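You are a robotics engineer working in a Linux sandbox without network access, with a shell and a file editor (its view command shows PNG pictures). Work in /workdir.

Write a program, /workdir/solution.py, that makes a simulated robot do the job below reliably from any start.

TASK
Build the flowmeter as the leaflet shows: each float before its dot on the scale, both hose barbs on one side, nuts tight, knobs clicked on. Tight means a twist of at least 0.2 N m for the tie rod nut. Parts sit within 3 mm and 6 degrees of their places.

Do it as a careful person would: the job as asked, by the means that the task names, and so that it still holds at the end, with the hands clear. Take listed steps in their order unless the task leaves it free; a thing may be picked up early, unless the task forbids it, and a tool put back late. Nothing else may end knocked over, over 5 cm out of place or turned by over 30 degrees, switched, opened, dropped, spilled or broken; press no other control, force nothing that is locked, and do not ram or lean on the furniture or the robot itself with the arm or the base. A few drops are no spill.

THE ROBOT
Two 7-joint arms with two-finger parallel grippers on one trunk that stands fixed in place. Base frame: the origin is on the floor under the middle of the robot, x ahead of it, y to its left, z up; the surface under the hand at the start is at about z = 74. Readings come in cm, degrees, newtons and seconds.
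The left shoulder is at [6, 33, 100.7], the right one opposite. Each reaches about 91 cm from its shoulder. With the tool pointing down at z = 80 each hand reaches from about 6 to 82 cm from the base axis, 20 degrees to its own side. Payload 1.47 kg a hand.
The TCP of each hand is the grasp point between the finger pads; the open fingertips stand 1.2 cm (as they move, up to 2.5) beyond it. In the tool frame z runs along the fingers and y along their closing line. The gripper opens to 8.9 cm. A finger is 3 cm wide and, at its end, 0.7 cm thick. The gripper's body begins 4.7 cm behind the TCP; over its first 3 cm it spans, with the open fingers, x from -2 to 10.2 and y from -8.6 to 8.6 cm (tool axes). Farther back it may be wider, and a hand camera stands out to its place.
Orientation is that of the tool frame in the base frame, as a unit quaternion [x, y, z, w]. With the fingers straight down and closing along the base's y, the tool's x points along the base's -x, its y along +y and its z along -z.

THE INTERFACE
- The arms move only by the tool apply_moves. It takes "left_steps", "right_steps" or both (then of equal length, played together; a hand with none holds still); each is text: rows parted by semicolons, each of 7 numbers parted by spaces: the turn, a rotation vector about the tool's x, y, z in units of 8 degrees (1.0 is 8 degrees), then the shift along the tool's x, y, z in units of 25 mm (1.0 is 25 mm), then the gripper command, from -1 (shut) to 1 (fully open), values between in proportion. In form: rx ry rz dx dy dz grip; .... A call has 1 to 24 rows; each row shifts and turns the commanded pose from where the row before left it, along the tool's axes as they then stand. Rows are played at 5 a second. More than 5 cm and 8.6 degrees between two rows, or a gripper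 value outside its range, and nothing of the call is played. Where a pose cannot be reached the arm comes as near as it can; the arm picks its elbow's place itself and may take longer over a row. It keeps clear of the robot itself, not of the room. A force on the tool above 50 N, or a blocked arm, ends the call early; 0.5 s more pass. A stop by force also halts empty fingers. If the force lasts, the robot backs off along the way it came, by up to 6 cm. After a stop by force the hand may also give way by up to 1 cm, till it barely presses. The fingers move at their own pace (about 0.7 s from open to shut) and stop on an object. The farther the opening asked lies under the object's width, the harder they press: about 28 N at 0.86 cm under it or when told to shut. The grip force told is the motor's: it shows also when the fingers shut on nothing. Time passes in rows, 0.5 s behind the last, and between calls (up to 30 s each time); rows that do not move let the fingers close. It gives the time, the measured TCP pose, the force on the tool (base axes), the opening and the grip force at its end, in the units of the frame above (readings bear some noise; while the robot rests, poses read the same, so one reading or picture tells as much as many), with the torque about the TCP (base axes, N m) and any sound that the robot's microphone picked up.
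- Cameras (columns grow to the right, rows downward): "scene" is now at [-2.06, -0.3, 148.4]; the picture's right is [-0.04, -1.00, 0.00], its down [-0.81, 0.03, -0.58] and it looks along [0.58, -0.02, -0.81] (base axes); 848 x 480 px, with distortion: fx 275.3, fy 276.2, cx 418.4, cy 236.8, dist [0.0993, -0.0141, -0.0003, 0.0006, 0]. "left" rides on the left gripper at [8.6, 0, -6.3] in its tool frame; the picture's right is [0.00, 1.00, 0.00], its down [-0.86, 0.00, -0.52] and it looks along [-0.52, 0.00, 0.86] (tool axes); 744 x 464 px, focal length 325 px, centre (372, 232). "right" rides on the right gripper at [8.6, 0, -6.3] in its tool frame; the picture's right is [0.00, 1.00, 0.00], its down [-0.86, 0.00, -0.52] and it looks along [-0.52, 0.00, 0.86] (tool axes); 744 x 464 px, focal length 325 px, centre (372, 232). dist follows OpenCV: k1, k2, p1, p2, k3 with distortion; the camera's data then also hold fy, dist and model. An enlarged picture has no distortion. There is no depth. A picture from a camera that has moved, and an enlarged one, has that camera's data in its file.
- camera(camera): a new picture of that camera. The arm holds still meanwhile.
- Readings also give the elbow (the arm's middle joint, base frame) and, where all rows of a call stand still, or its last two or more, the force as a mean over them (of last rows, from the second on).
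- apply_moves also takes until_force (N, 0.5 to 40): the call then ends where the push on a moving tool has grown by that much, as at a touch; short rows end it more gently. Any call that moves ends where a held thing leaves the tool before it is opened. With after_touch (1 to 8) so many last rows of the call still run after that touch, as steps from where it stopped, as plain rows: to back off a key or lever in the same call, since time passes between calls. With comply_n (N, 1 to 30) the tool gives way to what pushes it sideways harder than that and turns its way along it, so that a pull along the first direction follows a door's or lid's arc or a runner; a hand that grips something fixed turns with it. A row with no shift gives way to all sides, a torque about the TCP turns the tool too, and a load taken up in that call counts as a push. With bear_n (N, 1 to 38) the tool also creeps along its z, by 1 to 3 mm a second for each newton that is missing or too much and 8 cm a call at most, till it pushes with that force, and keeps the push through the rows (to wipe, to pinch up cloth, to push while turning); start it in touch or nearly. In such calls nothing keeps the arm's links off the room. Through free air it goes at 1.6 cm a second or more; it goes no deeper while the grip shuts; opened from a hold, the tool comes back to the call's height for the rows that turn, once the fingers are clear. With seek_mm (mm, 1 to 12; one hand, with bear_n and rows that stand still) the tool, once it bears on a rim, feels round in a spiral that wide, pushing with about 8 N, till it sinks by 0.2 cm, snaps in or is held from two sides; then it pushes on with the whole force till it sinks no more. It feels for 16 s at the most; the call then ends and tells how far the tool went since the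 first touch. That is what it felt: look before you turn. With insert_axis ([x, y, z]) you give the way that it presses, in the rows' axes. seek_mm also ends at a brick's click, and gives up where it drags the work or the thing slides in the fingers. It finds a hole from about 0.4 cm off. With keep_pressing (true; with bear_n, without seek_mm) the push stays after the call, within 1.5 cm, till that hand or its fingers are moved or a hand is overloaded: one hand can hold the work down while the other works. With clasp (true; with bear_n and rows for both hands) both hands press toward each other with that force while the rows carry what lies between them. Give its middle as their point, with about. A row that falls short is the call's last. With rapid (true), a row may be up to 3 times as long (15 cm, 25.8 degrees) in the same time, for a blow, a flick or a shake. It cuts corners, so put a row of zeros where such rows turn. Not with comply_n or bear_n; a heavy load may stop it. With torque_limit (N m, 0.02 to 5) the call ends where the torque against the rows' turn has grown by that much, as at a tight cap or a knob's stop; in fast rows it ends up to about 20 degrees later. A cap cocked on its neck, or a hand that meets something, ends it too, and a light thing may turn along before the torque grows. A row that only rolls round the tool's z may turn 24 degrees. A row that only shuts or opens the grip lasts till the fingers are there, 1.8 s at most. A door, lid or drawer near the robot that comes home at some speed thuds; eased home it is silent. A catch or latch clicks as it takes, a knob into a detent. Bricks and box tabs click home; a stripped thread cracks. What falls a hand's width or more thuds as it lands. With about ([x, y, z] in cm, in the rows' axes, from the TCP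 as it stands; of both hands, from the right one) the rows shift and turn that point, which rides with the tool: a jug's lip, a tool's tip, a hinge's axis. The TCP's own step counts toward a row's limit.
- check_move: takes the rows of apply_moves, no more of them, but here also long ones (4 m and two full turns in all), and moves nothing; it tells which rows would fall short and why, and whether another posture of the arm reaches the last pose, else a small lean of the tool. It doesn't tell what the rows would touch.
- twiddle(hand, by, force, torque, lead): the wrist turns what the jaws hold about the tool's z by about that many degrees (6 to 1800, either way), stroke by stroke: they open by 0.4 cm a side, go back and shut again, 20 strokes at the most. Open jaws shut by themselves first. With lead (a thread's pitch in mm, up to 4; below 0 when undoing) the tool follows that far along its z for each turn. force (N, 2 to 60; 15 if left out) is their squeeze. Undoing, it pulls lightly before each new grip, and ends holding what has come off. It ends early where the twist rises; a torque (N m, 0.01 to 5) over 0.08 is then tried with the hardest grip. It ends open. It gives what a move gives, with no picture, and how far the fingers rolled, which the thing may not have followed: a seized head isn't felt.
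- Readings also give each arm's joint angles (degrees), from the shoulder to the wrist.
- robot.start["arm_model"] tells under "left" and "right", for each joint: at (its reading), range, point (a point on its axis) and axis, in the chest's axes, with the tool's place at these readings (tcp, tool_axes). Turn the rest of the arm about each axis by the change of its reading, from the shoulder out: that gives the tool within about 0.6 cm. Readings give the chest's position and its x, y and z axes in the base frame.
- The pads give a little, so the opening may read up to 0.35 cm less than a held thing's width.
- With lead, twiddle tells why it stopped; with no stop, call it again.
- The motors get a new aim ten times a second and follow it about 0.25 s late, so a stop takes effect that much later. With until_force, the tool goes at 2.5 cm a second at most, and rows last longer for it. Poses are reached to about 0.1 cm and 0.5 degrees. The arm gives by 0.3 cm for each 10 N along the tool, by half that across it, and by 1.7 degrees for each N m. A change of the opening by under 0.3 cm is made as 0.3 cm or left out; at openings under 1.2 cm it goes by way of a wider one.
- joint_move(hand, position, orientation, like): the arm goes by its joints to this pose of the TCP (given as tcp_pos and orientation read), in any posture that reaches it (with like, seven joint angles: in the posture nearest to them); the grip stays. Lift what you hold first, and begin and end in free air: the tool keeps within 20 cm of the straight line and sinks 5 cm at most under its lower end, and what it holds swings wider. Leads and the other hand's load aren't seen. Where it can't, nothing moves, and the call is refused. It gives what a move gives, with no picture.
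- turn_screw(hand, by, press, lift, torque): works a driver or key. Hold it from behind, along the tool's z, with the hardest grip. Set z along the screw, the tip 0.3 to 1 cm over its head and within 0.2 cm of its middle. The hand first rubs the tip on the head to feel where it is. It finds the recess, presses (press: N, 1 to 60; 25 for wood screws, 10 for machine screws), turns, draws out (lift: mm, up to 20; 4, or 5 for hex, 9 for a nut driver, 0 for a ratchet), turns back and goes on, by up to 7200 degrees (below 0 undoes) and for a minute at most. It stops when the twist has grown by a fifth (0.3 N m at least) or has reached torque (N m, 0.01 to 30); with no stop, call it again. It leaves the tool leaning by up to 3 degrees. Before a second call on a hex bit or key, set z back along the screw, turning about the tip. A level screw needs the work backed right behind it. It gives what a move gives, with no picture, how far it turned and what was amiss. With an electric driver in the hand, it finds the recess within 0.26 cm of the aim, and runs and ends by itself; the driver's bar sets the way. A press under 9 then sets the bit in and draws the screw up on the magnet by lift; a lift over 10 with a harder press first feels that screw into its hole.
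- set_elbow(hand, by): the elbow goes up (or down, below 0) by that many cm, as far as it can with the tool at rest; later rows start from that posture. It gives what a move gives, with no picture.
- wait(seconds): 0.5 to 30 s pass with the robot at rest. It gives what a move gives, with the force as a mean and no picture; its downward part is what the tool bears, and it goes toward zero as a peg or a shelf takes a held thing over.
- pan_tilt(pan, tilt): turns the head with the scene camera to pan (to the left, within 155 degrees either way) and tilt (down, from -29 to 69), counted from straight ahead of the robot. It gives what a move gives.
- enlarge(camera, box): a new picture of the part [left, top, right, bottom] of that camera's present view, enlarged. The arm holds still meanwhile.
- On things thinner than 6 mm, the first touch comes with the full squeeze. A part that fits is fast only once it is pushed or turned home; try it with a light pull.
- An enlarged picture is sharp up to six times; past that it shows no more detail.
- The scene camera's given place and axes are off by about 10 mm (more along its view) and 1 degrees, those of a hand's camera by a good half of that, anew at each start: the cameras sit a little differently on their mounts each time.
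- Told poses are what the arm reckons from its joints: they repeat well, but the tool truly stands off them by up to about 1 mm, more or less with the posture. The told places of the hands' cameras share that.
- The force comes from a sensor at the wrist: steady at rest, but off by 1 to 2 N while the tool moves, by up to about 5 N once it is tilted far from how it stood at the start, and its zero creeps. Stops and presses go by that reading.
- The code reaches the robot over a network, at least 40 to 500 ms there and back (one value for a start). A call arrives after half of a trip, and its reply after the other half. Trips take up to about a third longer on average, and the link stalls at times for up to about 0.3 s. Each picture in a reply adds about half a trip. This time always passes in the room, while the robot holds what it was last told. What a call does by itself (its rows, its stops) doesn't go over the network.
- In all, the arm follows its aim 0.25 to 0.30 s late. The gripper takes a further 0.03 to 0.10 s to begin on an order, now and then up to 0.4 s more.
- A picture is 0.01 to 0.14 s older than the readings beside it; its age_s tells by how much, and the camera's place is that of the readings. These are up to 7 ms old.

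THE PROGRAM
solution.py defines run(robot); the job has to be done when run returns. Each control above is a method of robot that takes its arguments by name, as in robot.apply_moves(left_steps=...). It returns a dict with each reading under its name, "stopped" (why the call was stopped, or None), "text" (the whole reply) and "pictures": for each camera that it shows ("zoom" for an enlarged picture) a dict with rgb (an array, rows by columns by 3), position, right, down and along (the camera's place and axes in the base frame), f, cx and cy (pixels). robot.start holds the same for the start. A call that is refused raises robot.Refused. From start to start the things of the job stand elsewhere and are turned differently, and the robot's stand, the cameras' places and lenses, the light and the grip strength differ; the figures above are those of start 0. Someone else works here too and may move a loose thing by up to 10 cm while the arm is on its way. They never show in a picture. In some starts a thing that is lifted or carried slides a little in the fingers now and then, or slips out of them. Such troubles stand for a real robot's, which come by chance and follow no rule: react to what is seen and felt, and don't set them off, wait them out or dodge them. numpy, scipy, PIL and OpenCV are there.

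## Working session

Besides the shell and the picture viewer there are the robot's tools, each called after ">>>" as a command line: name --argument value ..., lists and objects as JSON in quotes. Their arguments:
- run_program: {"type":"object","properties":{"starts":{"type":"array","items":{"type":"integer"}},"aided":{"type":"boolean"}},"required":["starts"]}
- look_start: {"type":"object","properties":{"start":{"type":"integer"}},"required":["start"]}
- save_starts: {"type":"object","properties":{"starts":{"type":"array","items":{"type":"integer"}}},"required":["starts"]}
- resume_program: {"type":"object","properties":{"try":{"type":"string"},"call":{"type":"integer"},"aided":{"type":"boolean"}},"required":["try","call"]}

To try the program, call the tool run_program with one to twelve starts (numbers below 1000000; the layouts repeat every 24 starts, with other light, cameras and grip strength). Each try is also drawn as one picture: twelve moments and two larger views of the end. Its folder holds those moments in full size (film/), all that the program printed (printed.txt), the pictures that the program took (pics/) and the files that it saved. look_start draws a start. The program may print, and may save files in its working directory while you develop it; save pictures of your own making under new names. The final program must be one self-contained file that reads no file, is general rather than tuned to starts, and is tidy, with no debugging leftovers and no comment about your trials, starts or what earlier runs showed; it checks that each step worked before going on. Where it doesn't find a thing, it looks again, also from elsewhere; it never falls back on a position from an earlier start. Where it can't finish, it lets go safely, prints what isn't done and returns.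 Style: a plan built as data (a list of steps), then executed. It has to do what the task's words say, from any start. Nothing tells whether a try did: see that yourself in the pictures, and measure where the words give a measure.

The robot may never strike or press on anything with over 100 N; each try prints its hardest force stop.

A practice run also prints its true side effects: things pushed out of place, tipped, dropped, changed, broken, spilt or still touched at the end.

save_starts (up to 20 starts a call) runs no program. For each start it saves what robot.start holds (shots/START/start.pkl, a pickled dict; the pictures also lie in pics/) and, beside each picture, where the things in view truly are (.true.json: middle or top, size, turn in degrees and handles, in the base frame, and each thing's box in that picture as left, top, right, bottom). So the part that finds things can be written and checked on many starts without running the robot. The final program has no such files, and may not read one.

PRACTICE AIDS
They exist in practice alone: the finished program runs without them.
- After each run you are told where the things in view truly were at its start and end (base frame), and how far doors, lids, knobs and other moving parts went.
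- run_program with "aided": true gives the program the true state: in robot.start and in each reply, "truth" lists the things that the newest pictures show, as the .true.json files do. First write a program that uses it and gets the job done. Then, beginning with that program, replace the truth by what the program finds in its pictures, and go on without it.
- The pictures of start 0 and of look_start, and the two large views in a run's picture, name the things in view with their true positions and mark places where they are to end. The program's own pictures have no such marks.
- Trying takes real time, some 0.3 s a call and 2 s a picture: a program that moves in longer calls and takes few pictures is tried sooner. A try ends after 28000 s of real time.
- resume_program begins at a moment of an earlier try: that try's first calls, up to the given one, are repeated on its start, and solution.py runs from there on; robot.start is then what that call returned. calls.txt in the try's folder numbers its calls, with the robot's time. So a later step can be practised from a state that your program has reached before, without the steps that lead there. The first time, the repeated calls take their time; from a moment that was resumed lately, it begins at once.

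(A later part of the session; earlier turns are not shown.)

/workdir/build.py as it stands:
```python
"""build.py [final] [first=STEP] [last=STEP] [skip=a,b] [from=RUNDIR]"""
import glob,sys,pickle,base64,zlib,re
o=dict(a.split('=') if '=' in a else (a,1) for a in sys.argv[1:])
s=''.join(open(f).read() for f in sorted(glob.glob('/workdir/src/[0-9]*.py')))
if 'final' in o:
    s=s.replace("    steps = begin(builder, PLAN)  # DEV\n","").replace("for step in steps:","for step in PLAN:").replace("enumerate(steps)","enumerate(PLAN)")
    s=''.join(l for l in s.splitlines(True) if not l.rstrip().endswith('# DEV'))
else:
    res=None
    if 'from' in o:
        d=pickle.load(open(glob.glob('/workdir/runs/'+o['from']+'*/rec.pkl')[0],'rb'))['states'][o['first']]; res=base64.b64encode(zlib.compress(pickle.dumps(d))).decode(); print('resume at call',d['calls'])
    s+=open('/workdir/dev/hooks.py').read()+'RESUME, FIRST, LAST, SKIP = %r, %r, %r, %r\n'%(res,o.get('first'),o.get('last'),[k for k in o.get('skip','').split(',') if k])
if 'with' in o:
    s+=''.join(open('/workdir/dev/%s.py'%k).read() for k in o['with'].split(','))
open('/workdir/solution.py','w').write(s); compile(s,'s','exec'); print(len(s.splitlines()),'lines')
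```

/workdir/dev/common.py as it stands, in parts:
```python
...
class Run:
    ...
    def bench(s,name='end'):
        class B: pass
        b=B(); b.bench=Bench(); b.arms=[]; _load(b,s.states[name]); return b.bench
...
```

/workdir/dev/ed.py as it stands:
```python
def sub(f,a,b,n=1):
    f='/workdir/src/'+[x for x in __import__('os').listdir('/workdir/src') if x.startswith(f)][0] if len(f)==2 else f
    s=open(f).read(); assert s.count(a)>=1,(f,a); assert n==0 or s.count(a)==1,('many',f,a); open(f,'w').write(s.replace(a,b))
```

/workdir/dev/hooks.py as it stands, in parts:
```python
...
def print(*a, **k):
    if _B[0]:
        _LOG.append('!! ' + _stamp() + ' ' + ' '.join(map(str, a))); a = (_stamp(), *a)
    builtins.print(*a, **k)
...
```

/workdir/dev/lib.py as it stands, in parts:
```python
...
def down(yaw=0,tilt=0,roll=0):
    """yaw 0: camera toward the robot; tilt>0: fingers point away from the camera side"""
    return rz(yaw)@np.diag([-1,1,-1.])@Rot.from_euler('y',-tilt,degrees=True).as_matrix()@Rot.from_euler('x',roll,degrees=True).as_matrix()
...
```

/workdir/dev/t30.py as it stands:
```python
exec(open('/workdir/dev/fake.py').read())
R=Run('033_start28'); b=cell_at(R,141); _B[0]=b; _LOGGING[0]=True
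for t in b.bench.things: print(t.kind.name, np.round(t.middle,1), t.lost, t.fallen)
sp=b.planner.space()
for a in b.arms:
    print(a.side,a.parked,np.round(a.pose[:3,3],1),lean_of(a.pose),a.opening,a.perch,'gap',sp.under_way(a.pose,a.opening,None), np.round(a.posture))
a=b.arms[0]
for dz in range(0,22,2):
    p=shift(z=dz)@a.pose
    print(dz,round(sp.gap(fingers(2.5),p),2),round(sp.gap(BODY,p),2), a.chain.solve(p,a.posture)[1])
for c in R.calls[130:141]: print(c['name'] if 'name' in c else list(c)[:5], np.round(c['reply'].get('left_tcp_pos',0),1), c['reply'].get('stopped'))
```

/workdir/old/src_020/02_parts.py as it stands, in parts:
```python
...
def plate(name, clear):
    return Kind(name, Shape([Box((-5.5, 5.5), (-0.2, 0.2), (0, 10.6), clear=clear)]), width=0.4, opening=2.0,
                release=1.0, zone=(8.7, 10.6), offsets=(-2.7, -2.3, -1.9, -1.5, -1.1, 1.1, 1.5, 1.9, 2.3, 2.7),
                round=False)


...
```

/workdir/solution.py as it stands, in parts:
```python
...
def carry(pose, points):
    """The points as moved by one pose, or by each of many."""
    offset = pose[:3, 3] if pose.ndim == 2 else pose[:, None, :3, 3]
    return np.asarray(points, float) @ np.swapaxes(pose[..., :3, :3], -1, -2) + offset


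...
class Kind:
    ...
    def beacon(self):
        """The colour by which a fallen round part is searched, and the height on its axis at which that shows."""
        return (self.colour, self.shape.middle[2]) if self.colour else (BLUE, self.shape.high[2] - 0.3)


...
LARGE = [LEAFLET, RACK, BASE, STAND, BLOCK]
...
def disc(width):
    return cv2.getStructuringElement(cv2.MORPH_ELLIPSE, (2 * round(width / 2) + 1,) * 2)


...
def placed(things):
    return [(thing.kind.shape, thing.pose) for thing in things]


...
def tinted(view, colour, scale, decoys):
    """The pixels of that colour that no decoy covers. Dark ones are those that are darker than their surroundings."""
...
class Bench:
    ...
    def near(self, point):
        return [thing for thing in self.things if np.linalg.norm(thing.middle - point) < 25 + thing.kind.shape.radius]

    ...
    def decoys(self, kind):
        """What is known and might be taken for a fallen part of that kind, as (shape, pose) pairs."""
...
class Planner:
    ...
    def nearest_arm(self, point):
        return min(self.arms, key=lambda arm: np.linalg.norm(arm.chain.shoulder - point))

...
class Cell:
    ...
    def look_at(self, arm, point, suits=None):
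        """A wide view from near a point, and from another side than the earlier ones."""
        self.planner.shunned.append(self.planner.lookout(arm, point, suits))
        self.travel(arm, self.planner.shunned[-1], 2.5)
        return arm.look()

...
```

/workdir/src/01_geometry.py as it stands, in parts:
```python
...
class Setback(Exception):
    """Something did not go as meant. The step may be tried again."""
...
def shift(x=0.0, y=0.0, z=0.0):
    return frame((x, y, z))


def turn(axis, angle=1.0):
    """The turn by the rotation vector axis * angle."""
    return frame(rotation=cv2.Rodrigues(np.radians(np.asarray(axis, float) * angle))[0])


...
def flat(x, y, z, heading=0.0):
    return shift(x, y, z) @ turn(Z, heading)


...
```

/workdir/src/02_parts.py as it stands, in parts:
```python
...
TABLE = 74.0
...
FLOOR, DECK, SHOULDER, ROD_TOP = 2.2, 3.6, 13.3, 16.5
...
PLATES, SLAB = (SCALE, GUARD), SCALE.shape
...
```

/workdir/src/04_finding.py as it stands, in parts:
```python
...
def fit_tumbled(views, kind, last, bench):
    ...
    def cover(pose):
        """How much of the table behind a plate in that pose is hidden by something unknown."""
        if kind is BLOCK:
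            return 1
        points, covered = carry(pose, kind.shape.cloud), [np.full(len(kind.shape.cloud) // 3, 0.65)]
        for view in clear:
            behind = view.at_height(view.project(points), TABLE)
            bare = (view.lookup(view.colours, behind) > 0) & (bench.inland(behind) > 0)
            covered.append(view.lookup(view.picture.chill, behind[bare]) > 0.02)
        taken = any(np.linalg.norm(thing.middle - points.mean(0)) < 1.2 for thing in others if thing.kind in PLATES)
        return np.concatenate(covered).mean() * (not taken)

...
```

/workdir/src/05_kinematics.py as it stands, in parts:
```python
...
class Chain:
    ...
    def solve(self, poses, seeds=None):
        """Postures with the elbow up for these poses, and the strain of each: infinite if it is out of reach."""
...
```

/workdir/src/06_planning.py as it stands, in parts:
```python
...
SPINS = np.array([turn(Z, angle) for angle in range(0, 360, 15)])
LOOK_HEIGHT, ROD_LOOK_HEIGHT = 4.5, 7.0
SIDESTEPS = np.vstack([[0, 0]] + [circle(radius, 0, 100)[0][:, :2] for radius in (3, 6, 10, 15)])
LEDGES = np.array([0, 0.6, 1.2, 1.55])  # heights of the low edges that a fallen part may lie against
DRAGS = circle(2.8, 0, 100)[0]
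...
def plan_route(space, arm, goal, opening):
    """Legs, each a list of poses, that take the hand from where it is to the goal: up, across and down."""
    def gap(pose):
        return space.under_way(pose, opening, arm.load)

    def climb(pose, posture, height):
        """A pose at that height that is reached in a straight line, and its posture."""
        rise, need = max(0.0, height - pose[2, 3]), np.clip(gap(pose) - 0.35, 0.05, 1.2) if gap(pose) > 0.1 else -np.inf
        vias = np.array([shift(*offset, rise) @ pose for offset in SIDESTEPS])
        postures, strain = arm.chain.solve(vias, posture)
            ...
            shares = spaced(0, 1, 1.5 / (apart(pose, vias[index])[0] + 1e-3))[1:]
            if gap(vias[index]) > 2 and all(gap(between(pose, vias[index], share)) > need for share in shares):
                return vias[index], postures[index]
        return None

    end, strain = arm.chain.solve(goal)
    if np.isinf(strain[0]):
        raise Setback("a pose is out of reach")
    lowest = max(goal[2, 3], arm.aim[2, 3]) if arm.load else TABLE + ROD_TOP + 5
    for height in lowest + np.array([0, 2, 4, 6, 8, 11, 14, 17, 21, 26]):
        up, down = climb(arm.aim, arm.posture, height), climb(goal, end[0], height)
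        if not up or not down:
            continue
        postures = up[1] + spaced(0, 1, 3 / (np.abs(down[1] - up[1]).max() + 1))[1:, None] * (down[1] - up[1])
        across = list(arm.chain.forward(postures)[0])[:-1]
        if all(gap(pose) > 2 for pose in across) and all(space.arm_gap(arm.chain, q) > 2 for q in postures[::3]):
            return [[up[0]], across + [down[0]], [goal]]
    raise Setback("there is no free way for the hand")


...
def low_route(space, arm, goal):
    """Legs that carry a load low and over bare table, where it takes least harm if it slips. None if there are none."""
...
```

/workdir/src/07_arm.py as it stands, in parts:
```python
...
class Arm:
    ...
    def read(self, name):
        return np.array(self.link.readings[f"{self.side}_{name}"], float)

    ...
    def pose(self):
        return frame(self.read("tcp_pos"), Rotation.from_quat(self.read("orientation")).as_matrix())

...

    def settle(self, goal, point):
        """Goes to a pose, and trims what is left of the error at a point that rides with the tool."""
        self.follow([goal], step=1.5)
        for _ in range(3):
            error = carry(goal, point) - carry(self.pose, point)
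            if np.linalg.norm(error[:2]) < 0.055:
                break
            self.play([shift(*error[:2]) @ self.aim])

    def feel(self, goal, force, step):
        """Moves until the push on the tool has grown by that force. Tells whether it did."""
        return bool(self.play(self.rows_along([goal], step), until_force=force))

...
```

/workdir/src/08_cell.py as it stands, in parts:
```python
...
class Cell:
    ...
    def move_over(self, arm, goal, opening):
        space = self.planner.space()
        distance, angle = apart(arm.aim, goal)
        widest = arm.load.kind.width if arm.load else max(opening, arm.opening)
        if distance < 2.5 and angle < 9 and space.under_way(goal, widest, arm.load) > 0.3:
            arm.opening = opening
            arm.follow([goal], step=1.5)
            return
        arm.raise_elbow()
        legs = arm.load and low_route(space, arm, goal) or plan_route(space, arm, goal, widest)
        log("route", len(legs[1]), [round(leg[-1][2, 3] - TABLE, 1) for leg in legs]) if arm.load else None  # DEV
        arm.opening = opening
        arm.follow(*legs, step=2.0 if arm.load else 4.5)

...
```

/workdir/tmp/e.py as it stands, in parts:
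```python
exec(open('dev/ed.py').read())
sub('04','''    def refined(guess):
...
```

```bash
cd /workdir; python - <<'E'
exec(open('dev/ed.py').read())
sub('06','''    """Legs, each a list of poses, that take the hand from where it is to the goal: up, across and down."""''','''    """Legs, each a list of poses, that take the hand to the goal: up, across and down. None if there are none."""''')
sub('06','''    lowest = max(goal[2, 3], arm.aim[2, 3]) if arm.load else TABLE + ROD_TOP + 5''','''    lowest = max(goal[2, 3], arm.aim[2, 3]) if arm.load else OVER_ALL''')
sub('06','''            return [[up[0]], across + [down[0]], [goal]]
    raise Setback("there is no free way for the hand")''','''            return [[up[0]], across + [down[0]], [goal]]
    return None''')
sub('06','''LOOK_HEIGHT, ROD_LOOK_HEIGHT = 4.5, 7.0
''','''LOOK_HEIGHT, ROD_LOOK_HEIGHT = 4.5, 7.0
OVER_ALL = TABLE + ROD_TOP + 5  # a height at which the fingers pass over the whole flowmeter
''')
sub('07','''    def settle(self, goal, point):''','''    def edge_up(self):
        """Feels its way up a little, unless it is high already. Tells whether it has risen."""
        height = self.pose[2, 3]
        if height < OVER_ALL:
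            self.feel(shift(z=4) @ self.aim, 6, 0.5)
            self.aim = self.pose
        return self.pose[2, 3] > height + 2

    def settle(self, goal, point):''')
sub('08','''        legs = arm.load and low_route(space, arm, goal) or plan_route(space, arm, goal, widest)
''','''        while not (legs := arm.load and low_route(space, arm, goal) or plan_route(space, arm, goal, widest)):
            if not arm.edge_up():
                raise Setback("there is no free way for the hand")
''')
sub('04','''        taken = any(np.linalg.norm(thing.middle - points.mean(0)) < 1.2 for thing in others if thing.kind in PLATES)
''','''        apiece = 4.5 if abs(pose[2, 1]) < 0.05 else 1.2
        taken = any(np.linalg.norm(thing.middle - points.mean(0)) < apiece for thing in others if thing.kind in PLATES)
''')
sub('04','''        """How much of the table behind a plate in that pose is hidden by something unknown."""''','''        """How much of the table behind a plate in that pose is hidden by something other than the second plate."""''')
E
sed -i 's/apiece/reach/g' src/04*.py; grep -n "plan_route" src/*.py dev/t3.py; cat >> dev/t30.py <<'E'
goal=shift(20,-10,10)@a.pose
goal=flat(46,-8,TABLE+9,0)@turn(X,180)
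for dz in (0,4,8,11):
    p=shift(z=dz)@a.pose; q=a.chain.solve(p,a.posture)[0][0]
    class F: pass
    f=F(); f.aim=p; f.posture=q; f.chain=a.chain; f.load=None
    print(dz, plan_route(sp,f,goal,2.5) is not None)
E
python dev/t30.py | tail -4; python dev/lint.py | tail -20
```

```text
src/06_planning.py:283:def plan_route(space, arm, goal, opening):
src/08_cell.py:42:        while not (legs := arm.load and low_route(space, arm, goal) or plan_route(space, arm, goal, widest)):
dev/t3.py:34:            try: r=plan_route(P.space(th),a,shift(z=g.hover)@p.place,s.kind.width)
[0 432s] 0 False
[0 432s] 4 True
[0 432s] 8 True
[0 432s] 11 True
unused local seen in read_scale
unused local others in locate
unused local pixel in suspects
unused local column in __init__
unused local rise in climb
unused local column in transfer
unused local x in course
unused local bearing in course
unused local others in study
unused local others in refit
unused local swept in slide_out
unused local seats in _dump
unused local ix in _dump
unused local o in _load
unused globals ['Ring']
unused members ['data', 'dropped']
unknown attrs ['Random', 'Refused', 'STEP', 'as_matrix', 'as_rotvec', 'choice', 'col', 'detect', 'equations', 'query', 'query_ball_point', 'row', 'sample', 'sparse_distance_matrix', 'uniform', 'write']
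long 1271 121
long 2338 123
long 2526 123
```

```bash
cd /workdir; python build.py final; awk 'length>120{print FILENAME": "FNR": "$0}' solution.py
```

```text
3024 lines
solution.py: 1264:         mask = cv2.morphologyEx(tinted(view, kind.beacon[0], scale, self.decoys(kind)), cv2.MORPH_CLOSE, disc(scale / 2))
solution.py: 2340:             landmarks = placed(thing for thing in self.bench.near(spot - 15 * Z) if thing.kind in LARGE and not thing.lost)
solution.py: 2522:         view = self.look_at(self.planner.nearest_arm(edge[:3, 3]), carry(edge, 6 * Z), lambda ways: ways @ edge[:3, 0] < 0)
```

```bash
cd /workdir; python - <<'E'
exec(open('dev/ed.py').read())
sub('04','''        mask = cv2.morphologyEx(tinted(view, kind.beacon[0], scale, self.decoys(kind)), cv2.MORPH_CLOSE, disc(scale / 2))
        _, _, stats, pixels = cv2.connectedComponentsWithStats(mask)''','''        mask = tinted(view, kind.beacon[0], scale, self.decoys(kind))
        _, _, stats, pixels = cv2.connectedComponentsWithStats(cv2.morphologyEx(mask, cv2.MORPH_CLOSE, disc(scale / 2)))''')
sub('08','''            landmarks = placed(thing for thing in self.bench.near(spot - 15 * Z) if thing.kind in LARGE and not thing.lost)
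''','''            nearby = self.bench.near(spot - 15 * Z)
            landmarks = placed(thing for thing in nearby if thing.kind in LARGE and not thing.lost)
''')
sub('09','''        view = self.look_at(self.planner.nearest_arm(edge[:3, 3]), carry(edge, 6 * Z), lambda ways: ways @ edge[:3, 0] < 0)
''','''        arm = self.planner.nearest_arm(edge[:3, 3])
        view = self.look_at(arm, carry(edge, 6 * Z), lambda ways: ways @ edge[:3, 0] < 0)
''')
E
python build.py final; awk 'length>120{print FILENAME": "FNR": "$0}' solution.py; python -c "import solution"; python build.py; python -c "import solution"; head -c 300 solution.py; grep -n "^RESUME\|^FIRST\|^SKIP\|^LAST" solution.py; rm -rf old/src_034; cp -r src old/src_034
```

```text
3026 lines
3143 lines
"""Builds the flowmeter of the leaflet. Lengths are in cm, angles in degrees, forces in N."""
import copy
from contextlib import suppress
from dataclasses import dataclass, replace
from functools import cached_property, lru_cache, partial
from itertools import combinations, islice

import cv2
import3143:RESUME, FIRST, LAST, SKIP = None, None, None, []
```

>>> run_program --starts '[120,123,126,129,132,135,138,141,145,149,154,163]'

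```text
start 120: the program ran to its end; ended at 1312 s after 468 calls; force stops 0; side effects: none; picture: runs/034_start120/film.png
truly, at the start (base frame, cm): flowmeter base middle [53.4, -3.0, 82.2], turned 98.0 degrees; seal cup middle [51.4, 14.8, 75.1], turned 8.0 degrees; flow tube middle [55.0, 34.0, 80.7], turned -90.0 degrees; blue float middle [40.9, 15.5, 74.6], turned 176.0 degrees; float stop middle [43.8, 42.3, 74.9], turned 173.0 degrees; seal cup middle [45.4, -44.9, 75.1], turned -74.0 degrees; flow tube middle [55.0, 27.5, 80.7], turned -90.0 degrees; red float middle [66.9, 10.1, 75.1], turned 125.0 degrees; float stop middle [35.4, 19.1, 74.9], turned -151.0 degrees; seal cup middle [74.4, -32.5, 75.1], turned -170.0 degrees; flow tube middle [55.0, 21.0, 80.7], turned -90.0 degrees; gold float middle [64.9, 17.5, 75.1], turned 0.0 degrees; float stop middle [63.9, 28.5, 74.9], turned -160.0 degrees; scale plate middle [51.5, -24.0, 79.9], turned -61.0 degrees; tube guard middle [46.6, -26.7, 79.9], turned -61.0 degrees; valve block middle [40.7, -0.5, 75.9], turned -94.0 degrees
truly, at the end (base frame, cm): flowmeter base middle [53.4, -3.0, 82.2], turned 98.0 degrees; seal cup middle [53.5, -3.5, 77.3], turned -9.0 degrees; flow tube middle [53.0, 0.3, 81.8], turned -142.0 degrees; blue float middle [54.2, -7.2, 80.3], turned -41.0 degrees; float stop middle [53.5, -3.5, 87.3], turned 122.0 degrees; seal cup middle [54.1, -7.2, 77.3], turned 40.0 degrees; flow tube middle [53.5, -3.5, 81.8], turned -127.0 degrees; red float middle [53.6, -3.5, 80.3], turned 97.0 degrees; float stop middle [53.1, 0.2, 87.3], turned -173.0 degrees; seal cup middle [53.0, 0.3, 77.3], turned -124.0 degrees; flow tube middle [54.1, -7.2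, 81.8], turned -7.0 degrees; gold float middle [53.0, 0.2, 80.3], turned -16.0 degrees; float stop middle [54.1, -7.2, 87.3], turned 164.0 degrees; scale plate middle [50.8, -3.9, 81.5], turned 98.0 degrees; tube guard middle [56.2, -3.0, 81.5], turned 98.0 degrees; valve block middle [53.4, -2.5, 89.2], turned 98.0 degrees
[468 1312s] The flowmeter is built.
[468 1312s] END cpu 243

start 123: the program ran to its end; ended at 1204 s after 422 calls; force stops 0; side effects: none; picture: runs/034_start123/film.png
truly, at the start (base frame, cm): flowmeter base middle [53.6, 1.3, 82.2], turned -90.0 degrees; seal cup middle [25.0, 11.7, 75.1], turned -153.0 degrees; flow tube middle [49.9, 38.9, 80.7], turned -81.0 degrees; blue float middle [36.0, 12.1, 75.1], turned 35.0 degrees; float stop middle [40.8, 3.0, 74.9], turned 118.0 degrees; seal cup middle [73.9, -17.9, 75.1], turned -105.0 degrees; flow tube middle [50.9, 32.4, 80.7], turned -81.0 degrees; red float middle [25.3, 17.9, 75.1], turned -150.0 degrees; float stop middle [44.7, 7.6, 74.9], turned -24.0 degrees; seal cup middle [40.4, -36.7, 75.1], turned -82.0 degrees; flow tube middle [51.9, 26.0, 80.7], turned -81.0 degrees; gold float middle [31.0, 10.4, 75.1], turned -89.0 degrees; float stop middle [30.8, 14.5, 74.9], turned -33.0 degrees; scale plate middle [55.8, -21.2, 79.9], turned -84.0 degrees; tube guard middle [50.2, -21.8, 79.9], turned -84.0 degrees; valve block middle [35.3, -5.1, 75.9], turned -178.0 degrees
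truly, at the end (base frame, cm): flowmeter base middle [53.6, 1.3, 82.2], turned -90.0 degrees; seal cup middle [53.6, 5.6, 77.3], turned 59.0 degrees; flow tube middle [53.6, 1.8, 81.8], turned -135.0 degrees; blue float middle [53.7, 5.5, 80.3], turned 45.0 degrees; float stop middle [53.6, 1.8, 87.3], turned 133.0 degrees; seal cup middle [53.6, -2.0, 77.3], turned -165.0 degrees; flow tube middle [53.7, 5.6, 81.8], turned 180.0 degrees; red float middle [53.7, 1.8, 80.3], turned 157.0 degrees; float stop middle [53.6, -2.0, 87.3], turned -24.0 degrees; seal cup middle [53.6, 1.8, 77.3], turned -15.0 degrees; flow tube middle [53.7, -2.0, 81.8], turned -120.0 degrees; gold float middle [53.7, -1.9, 80.3], turned -128.0 degrees; float stop middle [53.7, 5.6, 87.3], turned -48.0 degrees; scale plate middle [56.3, 1.7, 81.5], turned -90.0 degrees; tube guard middle [50.9, 1.9, 81.5], turned -90.0 degrees; valve block middle [53.7, 0.8, 89.2], turned -90.0 degrees
[422 1204s] The flowmeter is built.
[422 1204s] END cpu 214

start 126: the program ran to its end; ended at 1374 s after 487 calls; force stops 0; side effects: none; picture: runs/034_start126/film.png
truly, at the start (base frame, cm): flowmeter base middle [50.9, -9.1, 82.2], turned 113.0 degrees; seal cup middle [28.5, -36.6, 75.1], turned 168.0 degrees; flow tube middle [45.3, 22.5, 80.7], turned -90.0 degrees; blue float middle [24.1, 24.3, 75.1], turned -139.0 degrees; float stop middle [30.6, -0.3, 74.9], turned -135.0 degrees; seal cup middle [47.6, -40.5, 75.1], turned -94.0 degrees; flow tube middle [45.3, 16.0, 80.7], turned -90.0 degrees; red float middle [23.1, 7.2, 75.1], turned 45.0 degrees; float stop middle [59.3, 7.6, 74.9], turned 92.0 degrees; seal cup middle [54.3, -41.9, 75.1], turned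 -13.0 degrees; flow tube middle [45.3, 9.5, 80.7], turned -90.0 degrees; gold float middle [56.9, 16.0, 75.1], turned 88.0 degrees; float stop middle [61.0, 31.2, 74.9], turned -32.0 degrees; scale plate middle [54.6, -29.8, 79.9], turned -82.0 degrees; tube guard middle [49.0, -30.5, 79.9], turned -82.0 degrees; valve block middle [26.9, -18.5, 75.9], turned -83.0 degrees
truly, at the end (base frame, cm): flowmeter base middle [50.8, -9.1, 82.2], turned 113.0 degrees; seal cup middle [49.5, -6.1, 77.3], turned -152.0 degrees; flow tube middle [49.6, -6.1, 81.8], turned 23.0 degrees; float stop middle [49.5, -6.1, 87.3], turned -112.0 degrees; seal cup middle [51.0, -9.6, 77.3], turned -52.0 degrees; flow tube middle [51.0, -9.6, 81.8], turned -127.0 degrees; red float middle [51.1, -9.5, 80.3], turned 6.0 degrees; float stop middle [51.0, -9.7, 87.3], turned 85.0 degrees; seal cup middle [52.5, -13.0, 77.3], turned 114.0 degrees; flow tube middle [52.5, -13.0, 81.8], turned -142.0 degrees; gold float middle [49.5, -6.1, 80.3], turned 23.0 degrees; float stop middle [52.5, -13.1, 87.3], turned -99.0 degrees; scale plate middle [48.5, -10.5, 81.5], turned 113.0 degrees; tube guard middle [53.5, -8.5, 81.5], turned 113.0 degrees; valve block middle [50.6, -8.7, 89.2], turned 113.0 degrees; tie rod nut middle [54.1, -17.0, 90.4], turned -116.0 degrees
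[359 967s] nut 2: the nut is not where it was
[487 1374s] The flowmeter is built.
[487 1374s] END cpu 230

start 129: the program ran to its end; ended at 1576 s after 599 calls; force stops 0; side effects: none; picture: runs/034_start129/film.png
truly, at the start (base frame, cm): flowmeter base middle [63.7, -11.9, 82.2], turned 89.0 degrees; seal cup middle [58.3, -34.1, 75.1], turned 65.0 degrees; flow tube middle [65.0, 24.0, 80.7], turned -90.0 degrees; blue float middle [71.0, 2.9, 75.1], turned -59.0 degrees; float stop middle [63.7, 32.9, 74.9], turned -88.0 degrees; seal cup middle [51.1, -6.6, 75.1], turned -157.0 degrees; flow tube middle [65.0, 17.5, 80.7], turned -90.0 degrees; red float middle [43.6, 14.4, 75.1], turned 14.0 degrees; float stop middle [76.2, -4.2, 74.9], turned -76.0 degrees; seal cup middle [57.6, -48.5, 75.1], turned 164.0 degrees; flow tube middle [65.0, 11.0, 80.7], turned -90.0 degrees; gold float middle [61.7, 5.6, 75.1], turned -125.0 degrees; float stop middle [53.9, 32.8, 74.9], turned 155.0 degrees; scale plate middle [75.0, -32.7, 79.9], turned -70.0 degrees; tube guard middle [69.8, -34.6, 79.9], turned -70.0 degrees; valve block middle [44.9, -16.1, 75.9], turned -95.0 degrees
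truly, at the end (base frame, cm): flowmeter base middle [58.6, -11.2, 82.2], turned 108.0 degrees; seal cup middle [59.9, -15.3, 77.3], turned 146.0 degrees; flow tube middle [58.8, -11.7, 81.8], turned 35.0 degrees; blue float middle [60.0, -15.3, 80.3], turned -87.0 degrees; float stop middle [57.7, -8.2, 87.3], turned -116.0 degrees; seal cup middle [58.8, -11.7, 77.3], turned 155.0 degrees; flow tube middle [57.7, -8.1, 81.8], turned -118.0 degrees; red float middle [58.8, -11.6, 80.3], turned -57.0 degrees; float stop middle [58.8, -11.7, 87.3], turned -130.0 degrees; seal cup middle [57.7, -8.1, 77.3], turned -148.0 degrees; flow tube middle [59.9, -15.3, 81.8], turned -118.0 degrees; gold float middle [57.7, -8.1, 80.3], turned -151.0 degrees; float stop middle [59.9, -15.3, 87.3], turned 113.0 degrees; scale plate middle [56.2, -12.6, 81.5], turned 108.0 degrees; tube guard middle [61.4, -10.9, 81.5], turned 107.0 degrees; valve block middle [58.5, -10.8, 89.2], turned 107.0 degrees
[59 129s] seal cup 1: the right hand did not arrive: stopped in row 11 (right hand): the held thing left the tool; the commanded pose is now the measured one
[232 500s] float stop 1: the left hand did not arrive: stopped in row 16 (left hand): the held thing left the tool; the commanded pose is now the measured one
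[250 545s] float stop 1: the fingers did not close on the float stop
[599 1576s] The flowmeter is built.
[599 1576s] END cpu 319

start 132: the program ran to its end; ended at 1189 s after 428 calls; force stops 0; side effects: none; picture: runs/034_start132/film.png
truly, at the start (base frame, cm): flowmeter base middle [64.2, 9.5, 82.2], turned 84.0 degrees; seal cup middle [46.0, -32.5, 75.1], turned -112.0 degrees; flow tube middle [65.0, 39.0, 80.7], turned -90.0 degrees; blue float middle [72.7, 27.6, 75.1], turned -143.0 degrees; float stop middle [55.2, 18.2, 74.9], turned 115.0 degrees; seal cup middle [51.6, -10.5, 75.1], turned 79.0 degrees; flow tube middle [65.0, 32.5, 80.7], turned -90.0 degrees; red float middle [61.8, -7.1, 75.1], turned -38.0 degrees; float stop middle [45.3, 47.5, 74.9], turned 133.0 degrees; seal cup middle [63.9, -14.9, 75.1], turned 49.0 degrees; flow tube middle [65.0, 26.0, 80.7], turned -90.0 degrees; gold float middle [43.8, 11.8, 75.1], turned -68.0 degrees; float stop middle [42.2, 20.4, 74.9], turned -129.0 degrees; scale plate middle [73.0, -24.1, 79.9], turned -59.0 degrees; tube guard middle [68.2, -27.1, 79.9], turned -59.0 degrees; valve block middle [50.7, 3.6, 75.9], turned -80.0 degrees
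truly, at the end (base frame, cm): flowmeter base middle [56.0, 7.1, 82.2], turned 40.0 degrees; seal cup middle [58.6, 9.3, 77.3], turned -152.0 degrees; flow tube middle [58.6, 9.3, 81.8], turned -20.0 degrees; blue float middle [72.7, 27.6, 75.1], turned -143.0 degrees; float stop middle [55.2, 18.2, 74.9], turned 115.0 degrees; seal cup middle [52.7, 4.4, 77.3], turned 63.0 degrees; flow tube middle [55.6, 6.7, 81.9], turned -36.0 degrees; red float middle [61.8, -7.1, 75.1], turned -38.0 degrees; float stop middle [45.3, 47.5, 74.9], turned 133.0 degrees; seal cup middle [55.6, 6.8, 77.3], turned 116.0 degrees; flow tube middle [52.7, 4.4, 81.9], turned -50.0 degrees; gold float middle [43.8, 11.8, 75.1], turned -68.0 degrees; float stop middle [42.2, 20.4, 74.9], turned -129.0 degrees; scale plate middle [73.0, -24.1, 79.9], turned -59.0 degrees; tube guard middle [68.2, -27.1, 79.9], turned -59.0 degrees; valve block middle [61.1, 57.0, 75.9], turned 0.0 degrees
[223 567s] float 1: the dots on the scale cannot be read
[242 627s] float 1: the dots on the scale cannot be read
[260 686s] float 1: the dots on the scale cannot be read
[278 744s] float 1: the dots on the scale cannot be read
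[296 801s] float 1: the dots on the scale cannot be read
[315 856s] float 1: the dots on the scale cannot be read
[334 913s] float 1: the dots on the scale cannot be read
[353 968s] float 1: the dots on the scale cannot be read
[372 1024s] float 1: the dots on the scale cannot be read
[390 1081s] float 1: the dots on the scale cannot be read
[409 1133s] float 1: the dots on the scale cannot be read
[426 1180s] float 1: the dots on the scale cannot be read
[428 1189s] Not done: float 1, float 2, float 3, float stop 1, float stop 2, float stop 3, tube guard, scale plate, valve block, nut 1, nut 2, knob 1, knob 2, knob 3, stand back
[428 1189s] END cpu 340

start 135: the program ran to its end; ended at 1547 s after 514 calls; force stops 0; side effects: none; picture: runs/034_start135/film.png
truly, at the start (base frame, cm): flowmeter base middle [35.4, -3.1, 82.2], turned 166.0 degrees; seal cup middle [29.8, -33.6, 75.1], turned -131.0 degrees; flow tube middle [45.0, 24.0, 80.7], turned -90.0 degrees; blue float middle [26.1, 28.7, 75.1], turned 9.0 degrees; float stop middle [59.7, 18.6, 74.9], turned -34.0 degrees; flow tube middle [45.0, 17.5, 80.7], turned -90.0 degrees; red float middle [54.7, 9.0, 75.1], turned -136.0 degrees; float stop middle [53.5, 33.0, 74.9], turned -86.0 degrees; seal cup middle [47.5, -14.9, 75.1], turned -89.0 degrees; flow tube middle [45.0, 11.0, 80.7], turned -90.0 degrees; gold float middle [59.2, 24.0, 75.1], turned 4.0 degrees; float stop middle [24.2, 10.0, 74.9], turned -22.0 degrees; scale plate middle [53.7, -40.0, 79.9], turned -120.0 degrees; tube guard middle [48.9, -37.1, 79.9], turned -120.0 degrees; valve block middle [56.3, -11.5, 75.9], turned -106.0 degrees; tie rod nut middle [36.1, -15.0, 74.7], turned 110.0 degrees
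truly, at the end (base frame, cm): flowmeter base middle [35.4, -3.0, 82.2], turned 166.0 degrees; seal cup middle [35.9, -3.2, 77.3], turned -98.0 degrees; seal cup middle [32.3, -2.3, 77.3], turned -78.0 degrees; seal cup middle [39.6, -4.0, 77.3], turned 17.0 degrees; scale plate middle [35.4, -5.8, 81.5], turned 166.0 degrees; tube guard middle [36.7, -0.5, 81.5], turned 166.0 degrees; valve block middle [35.0, -2.9, 89.2], turned 166.0 degrees; tie rod nut middle [43.7, -5.1, 90.4], turned 102.0 degrees; tie rod nut middle [28.2, -1.2, 90.4], turned -128.0 degrees; valve knob middle [36.0, -3.2, 91.0], turned -53.0 degrees; valve knob middle [39.7, -4.1, 91.0], turned 109.0 degrees; valve knob middle [32.3, -2.3, 91.0], turned -111.0 degrees
[514 1547s] The flowmeter is built.
[514 1547s] END cpu 268

start 138: the program ran to its end; ended at 1322 s after 477 calls; force stops 0; side effects: none; picture: runs/034_start138/film.png
truly, at the start (base frame, cm): flowmeter base middle [61.6, -4.8, 82.2], turned 79.0 degrees; seal cup middle [55.3, 12.5, 75.1], turned 12.0 degrees; flow tube middle [70.0, 39.0, 80.7], turned -90.0 degrees; blue float middle [85.1, 34.4, 75.1], turned -124.0 degrees; float stop middle [64.4, 17.9, 74.9], turned -109.0 degrees; seal cup middle [63.0, -40.0, 75.1], turned 105.0 degrees; flow tube middle [70.0, 32.5, 80.7], turned -90.0 degrees; red float middle [50.6, 24.5, 75.1], turned 158.0 degrees; float stop middle [63.6, 12.2, 74.9], turned -4.0 degrees; seal cup middle [66.1, -28.0, 75.1], turned 2.0 degrees; flow tube middle [70.0, 26.0, 80.7], turned -90.0 degrees; gold float middle [59.8, 11.4, 75.1], turned -175.0 degrees; float stop middle [71.4, 6.4, 74.9], turned 63.0 degrees; scale plate middle [77.9, -21.3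, 79.9], turned -98.0 degrees; tube guard middle [72.4, -20.5, 79.9], turned -98.0 degrees; valve block middle [79.2, 18.3, 75.9], turned 105.0 degrees
truly, at the end (base frame, cm): flowmeter base middle [59.8, -3.7, 82.2], turned 91.0 degrees; seal cup middle [59.9, -8.0, 77.3], turned -61.0 degrees; blue float middle [60.0, -8.1, 80.3], turned -179.0 degrees; flow tube middle [59.9, -8.1, 81.8], turned -149.0 degrees; scale plate middle [57.1, -4.1, 81.5], turned 91.0 degrees; tube guard middle [62.5, -4.1, 81.5], turned 91.0 degrees; valve block middle [59.8, -3.2, 89.2], turned 91.0 degrees; tie rod nut middle [59.7, 3.8, 90.4], turned 114.0 degrees; tie rod nut middle [60.0, -12.2, 90.4], turned 54.0 degrees; valve knob middle [59.8, -8.0, 91.0], turned 90.0 degrees; valve knob middle [59.7, -0.4, 91.0], turned 54.0 degrees; valve knob middle [59.8, -4.2, 91.0], turned 179.0 degrees
[477 1322s] The flowmeter is built.
[477 1322s] END cpu 228

start 141: the program ran to its end; ended at 983 s after 404 calls; force stops 0; side effects: none; picture: runs/034_start141/film.png
truly, at the start (base frame, cm): flowmeter base middle [80.3, -6.0, 82.2], turned -79.0 degrees; seal cup middle [57.6, -21.0, 75.1], turned -138.0 degrees; flow tube middle [74.1, 28.6, 80.7], turned -90.0 degrees; blue float middle [57.2, 35.1, 75.1], turned 32.0 degrees; float stop middle [54.6, 18.0, 74.9], turned 157.0 degrees; seal cup middle [59.1, -7.7, 75.1], turned 125.0 degrees; flow tube middle [74.1, 22.1, 80.7], turned -90.0 degrees; red float middle [76.4, 36.5, 75.1], turned -126.0 degrees; float stop middle [57.1, -13.1, 74.9], turned -146.0 degrees; seal cup middle [68.2, -44.7, 75.1], turned 35.0 degrees; flow tube middle [74.1, 15.6, 80.7], turned -90.0 degrees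; gold float middle [80.7, 29.3, 75.1], turned 42.0 degrees; float stop middle [65.6, 34.7, 74.9], turned -22.0 degrees; scale plate middle [79.5, -29.8, 79.9], turned -98.0 degrees; tube guard middle [74.0, -28.9, 79.9], turned -98.0 degrees; valve block middle [60.8, 4.6, 75.9], turned 23.0 degrees
truly, at the end (base frame, cm): flowmeter base middle [61.0, -10.1, 82.2], turned -83.0 degrees; seal cup middle [61.0, -9.6, 77.3], turned -87.0 degrees; flow tube middle [60.6, -5.8, 81.8], turned -53.0 degrees; blue float middle [60.7, -5.9, 80.3], turned 35.0 degrees; float stop middle [61.0, -9.6, 87.3], turned -106.0 degrees; seal cup middle [61.4, -13.3, 77.3], turned 36.0 degrees; flow tube middle [61.0, -9.6, 81.8], turned -173.0 degrees; red float middle [60.9, -9.6, 80.3], turned -149.0 degrees; float stop middle [60.6, -5.8, 87.3], turned -139.0 degrees; seal cup middle [60.6, -5.8, 77.3], turned 91.0 degrees; flow tube middle [61.5, -13.3, 81.8], turned -159.0 degrees; gold float middle [61.5, -13.4, 80.3], turned 23.0 degrees; float stop middle [61.5, -13.3, 87.3], turned -16.0 degrees; scale plate middle [79.5, -29.8, 79.9], turned -99.0 degrees; tube guard middle [58.3, -10.0, 81.5], turned -83.0 degrees; valve block middle [66.3, 41.2, 75.9], turned 0.0 degrees
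[77 215s] base within reach: the seal cup is not where it was
[82 229s] base within reach: the seal cup is not where it was
[86 240s] base within reach: the seal cup is not where it was
[90 250s] base within reach: the seal cup is not where it was
[401 950s] scale plate: there was no way to take the scale plate as it lay
[402 956s] scale plate: there was no way to take the scale plate as it lay
[402 956s] scale plate: there was no way to take the scale plate as it lay
[402 956s] scale plate: there was no way to take the scale plate as it lay
[402 956s] scale plate: there was no way to take the scale plate as it lay
[402 956s] scale plate: there was no way to take the scale plate as it lay
[402 956s] scale plate: there was no way to take the scale plate as it lay
[402 956s] scale plate: there was no way to take the scale plate as it lay
[402 956s] scale plate: there was no way to take the scale plate as it lay
[402 956s] scale plate: there was no way to take the scale plate as it lay
[402 956s] scale plate: there was no way to take the scale plate as it lay
[402 956s] scale plate: there was no way to take the scale plate as it lay
[404 983s] Not done: scale plate, valve block, nut 1, nut 2, knob 1, knob 2, knob 3, stand back
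[404 983s] END cpu 244

start 145: the program ran to its end; ended at 1593 s after 566 calls; force stops 0; side effects: none; picture: runs/034_start145/film.png
truly, at the start (base frame, cm): flowmeter base middle [52.0, -4.1, 82.2], turned 120.0 degrees; seal cup middle [29.8, -0.3, 75.1], turned 110.0 degrees; flow tube middle [47.7, 30.5, 80.7], turned -88.0 degrees; blue float middle [30.7, 5.2, 75.1], turned 44.0 degrees; float stop middle [54.3, 38.5, 74.9], turned -81.0 degrees; seal cup middle [33.5, -19.3, 75.1], turned -90.0 degrees; flow tube middle [48.0, 24.0, 80.7], turned -88.0 degrees; red float middle [63.6, 11.3, 75.1], turned 13.0 degrees; float stop middle [63.7, 34.7, 74.9], turned -66.0 degrees; seal cup middle [43.8, -49.6, 75.1], turned -35.0 degrees; flow tube middle [48.2, 17.5, 80.7], turned -88.0 degrees; gold float middle [41.2, 12.0, 75.1], turned 167.0 degrees; float stop middle [31.0, -6.8, 74.9], turned -148.0 degrees; scale plate middle [52.0, -26.7, 79.9], turned -78.0 degrees; tube guard middle [46.5, -27.9, 79.9], turned -78.0 degrees; valve block middle [37.4, -2.5, 75.9], turned 83.0 degrees
truly, at the end (base frame, cm): flowmeter base middle [52.0, -4.1, 82.2], turned 120.0 degrees; seal cup middle [54.1, -7.9, 77.3], turned -64.0 degrees; flow tube middle [52.2, -4.6, 81.8], turned 1.0 degrees; blue float middle [54.3, -7.9, 80.3], turned 57.0 degrees; seal cup middle [52.2, -4.5, 77.3], turned -45.0 degrees; flow tube middle [50.4, -1.3, 81.8], turned -105.0 degrees; red float middle [52.3, -4.7, 80.3], turned -6.0 degrees; seal cup middle [50.3, -1.3, 77.3], turned -15.0 degrees; flow tube middle [54.2, -7.9, 81.8], turned 30.0 degrees; gold float middle [50.4, -1.4, 80.3], turned 148.0 degrees; scale plate middle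 [49.8, -5.9, 81.5], turned 120.0 degrees; tube guard middle [54.5, -3.2, 81.5], turned 120.0 degrees; valve block middle [51.7, -3.7, 89.2], turned 120.0 degrees; tie rod nut middle [48.2, 2.4, 90.4], turned 132.0 degrees; tie rod nut middle [56.2, -11.5, 90.4], turned 66.0 degrees; valve knob middle [50.3, -1.3, 91.0], turned 168.0 degrees
[356 842s] nut 1: the nut has not become tight
[426 1295s] knob 1: the right hand did not arrive: stopped in row 8 (right hand): the held thing left the tool; the commanded pose is now the measured one
[529 1514s] knob 3: the right hand did not arrive: stopped in row 7 (right hand): the held thing left the tool; the commanded pose is now the measured one
[566 1593s] The flowmeter is built.
[566 1593s] END cpu 336

start 149: the program ran to its end; ended at 1449 s after 502 calls; force stops 0; side effects: none; picture: runs/034_start149/film.png
truly, at the start (base frame, cm): flowmeter base middle [48.6, 13.4, 82.2], turned -97.0 degrees; seal cup middle [29.3, -11.0, 75.1], turned -51.0 degrees; flow tube middle [52.7, 51.1, 80.7], turned -87.0 degrees; blue float middle [27.9, 26.8, 75.1], turned 4.0 degrees; float stop middle [64.4, 25.5, 74.9], turned -117.0 degrees; seal cup middle [61.7, -9.6, 75.1], turned -83.0 degrees; flow tube middle [53.0, 44.6, 80.7], turned -87.0 degrees; red float middle [38.3, 22.0, 75.1], turned -110.0 degrees; float stop middle [38.3, 27.2, 74.9], turned 45.0 degrees; seal cup middle [62.5, 3.3, 75.1], turned 151.0 degrees; flow tube middle [53.3, 38.1, 80.7], turned -87.0 degrees; gold float middle [33.4, 44.1, 75.1], turned -159.0 degrees; float stop middle [63.3, 12.8, 74.9], turned -37.0 degrees; scale plate middle [52.3, -11.0, 79.9], turned -113.0 degrees; tube guard middle [47.2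, -8.8, 79.9], turned -113.0 degrees; valve block middle [31.2, 13.2, 75.9], turned -92.0 degrees
truly, at the end (base frame, cm): flowmeter base middle [48.6, 13.4, 82.2], turned -97.0 degrees; seal cup middle [49.1, 17.7, 77.3], turned -160.0 degrees; flow tube middle [48.7, 13.9, 81.8], turned -142.0 degrees; blue float middle [49.2, 17.8, 80.3], turned 3.0 degrees; seal cup middle [48.7, 14.0, 77.3], turned -51.0 degrees; flow tube middle [48.2, 10.1, 81.8], turned -142.0 degrees; red float middle [48.8, 14.0, 80.3], turned -109.0 degrees; seal cup middle [48.2, 10.2, 77.3], turned 83.0 degrees; flow tube middle [49.1, 17.7, 81.8], turned 158.0 degrees; gold float middle [48.1, 10.1, 80.3], turned 69.0 degrees; scale plate middle [51.4, 13.7, 81.5], turned -97.0 degrees; tube guard middle [46.0, 14.2, 81.5], turned -97.0 degrees; valve block middle [48.5, 12.9, 89.2], turned -97.0 degrees; tie rod nut middle [47.6, 6.0, 90.4], turned -94.0 degrees; tie rod nut middle [49.6, 21.9, 90.4], turned 79.0 degrees; valve knob middle [48.2, 10.1, 91.0], turned -126.0 degrees
[436 1300s] knob 2: the knob does not go in
[502 1449s] The flowmeter is built.
[502 1449s] END cpu 302

start 154: the program ran to its end; ended at 1664 s after 615 calls; force stops 0; side effects: none; picture: runs/034_start154/film.png
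truly, at the start (base frame, cm): flowmeter base middle [57.3, -13.0, 82.2], turned 138.0 degrees; seal cup middle [53.5, -46.0, 75.1], turned 66.0 degrees; flow tube middle [66.1, 16.9, 80.7], turned -91.0 degrees; blue float middle [75.1, 22.7, 75.1], turned 127.0 degrees; float stop middle [45.7, 10.1, 74.9], turned 118.0 degrees; seal cup middle [73.2, -11.0, 75.1], turned 2.0 degrees; flow tube middle [66.0, 10.4, 80.7], turned -91.0 degrees; red float middle [47.5, 32.9, 75.1], turned -82.0 degrees; float stop middle [81.9, 22.1, 74.9], turned 149.0 degrees; seal cup middle [47.8, -56.7, 75.1], turned 74.0 degrees; flow tube middle [65.9, 3.9, 80.7], turned -91.0 degrees; gold float middle [52.0, 22.7, 75.1], turned -15.0 degrees; float stop middle [59.6, 28.9, 74.9], turned 149.0 degrees; scale plate middle [64.8, -33.2, 79.9], turned -87.0 degrees; tube guard middle [59.2, -33.6, 79.9], turned -87.0 degrees; valve block middle [73.0, 4.3, 75.9], turned -89.0 degrees
truly, at the end (base frame, cm): flowmeter base middle [57.3, -13.0, 82.2], turned 137.0 degrees; seal cup middle [57.6, -13.4, 77.3], turned 94.0 degrees; flow tube middle [54.9, -10.8, 81.8], turned -147.0 degrees; seal cup middle [54.9, -10.8, 77.3], turned 93.0 degrees; flow tube middle [57.7, -13.4, 81.8], turned 3.0 degrees; seal cup middle [60.5, -15.9, 77.3], turned -133.0 degrees; scale plate middle [55.8, -15.3, 81.5], turned 137.0 degrees; tube guard middle [59.6, -11.4, 81.5], turned 138.0 degrees; valve block middle [56.9, -12.6, 89.2], turned 137.0 degrees; tie rod nut middle [51.8, -7.9, 90.4], turned 89.0 degrees; tie rod nut middle [63.6, -18.7, 90.4], turned -52.0 degrees; valve knob middle [60.4, -15.9, 91.0], turned -131.0 degrees; valve knob middle [54.8, -10.7, 91.0], turned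 -85.0 degrees; valve knob middle [57.6, -13.3, 91.0], turned -38.0 degrees
[163 346s] float 2: the red float is not where it was
[243 525s] The gold float was felt to go in, but it does not show clearly.
[363 810s] scale plate: the scale plate has slipped out of the fingers
[615 1664s] The flowmeter is built.
[615 1664s] END cpu 337

start 163: the program ran to its end; ended at 1299 s after 462 calls; force stops 0; side effects: none; picture: runs/034_start163/film.png
truly, at the start (base frame, cm): flowmeter base middle [48.5, -4.5, 82.2], turned -88.0 degrees; seal cup middle [58.8, -6.9, 75.1], turned 104.0 degrees; flow tube middle [50.0, 29.0, 80.7], turned -90.0 degrees; blue float middle [42.3, 36.0, 75.1], turned 180.0 degrees; float stop middle [65.2, 30.9, 74.9], turned -131.0 degrees; seal cup middle [29.3, -21.8, 75.1], turned 169.0 degrees; flow tube middle [50.0, 22.5, 80.7], turned -90.0 degrees; red float middle [56.8, -1.3, 75.1], turned -37.0 degrees; float stop middle [63.4, 1.4, 74.9], turned -116.0 degrees; seal cup middle [39.5, -41.8, 75.1], turned 175.0 degrees; flow tube middle [50.0, 16.0, 80.7], turned -90.0 degrees; gold float middle [42.9, 39.3, 75.1], turned -103.0 degrees; float stop middle [64.9, 16.7, 74.9], turned 31.0 degrees; scale plate middle [63.4, -30.5, 79.9], turned -80.0 degrees; tube guard middle [57.9, -31.4, 79.9], turned -80.0 degrees; valve block middle [38.2, -0.4, 75.9], turned 97.0 degrees
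truly, at the end (base frame, cm): flowmeter base middle [48.4, -4.5, 82.2], turned -88.0 degrees; seal cup middle [48.4, -4.0, 77.3], turned 121.0 degrees; flow tube middle [48.5, -4.1, 81.8], turned -148.0 degrees; blue float middle [48.4, -0.2, 80.3], turned -133.0 degrees; float stop middle [48.3, -0.2, 87.3], turned -179.0 degrees; seal cup middle [48.3, -0.2, 77.3], turned -88.0 degrees; flow tube middle [48.6, -7.9, 81.8], turned -148.0 degrees; red float middle [48.6, -4.1, 80.3], turned -31.0 degrees; float stop middle [48.6, -7.9, 87.3], turned -131.0 degrees; seal cup middle [48.5, -7.9, 77.3], turned -147.0 degrees; flow tube middle [48.3, -0.2, 81.8], turned -133.0 degrees; gold float middle [48.5, -8.0, 80.3], turned -139.0 degrees; float stop middle [48.5, -4.1, 87.3], turned -16.0 degrees; scale plate middle [51.1, -3.9, 81.5], turned -88.0 degrees; tube guard middle [45.7, -4.1, 81.5], turned -88.0 degrees; valve block middle [48.5, -5.1, 89.2], turned -88.0 degrees
[59 131s] seal cup 3: the right hand did not arrive: stopped in row 13 (right hand): the held thing left the tool; the commanded pose is now the measured one
[325 715s] nut 1: the right hand did not arrive: stopped in row 24 (right hand): the held thing left the tool; the commanded pose is now the measured one
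[462 1299s] The flowmeter is built.
[462 1299s] END cpu 225
```

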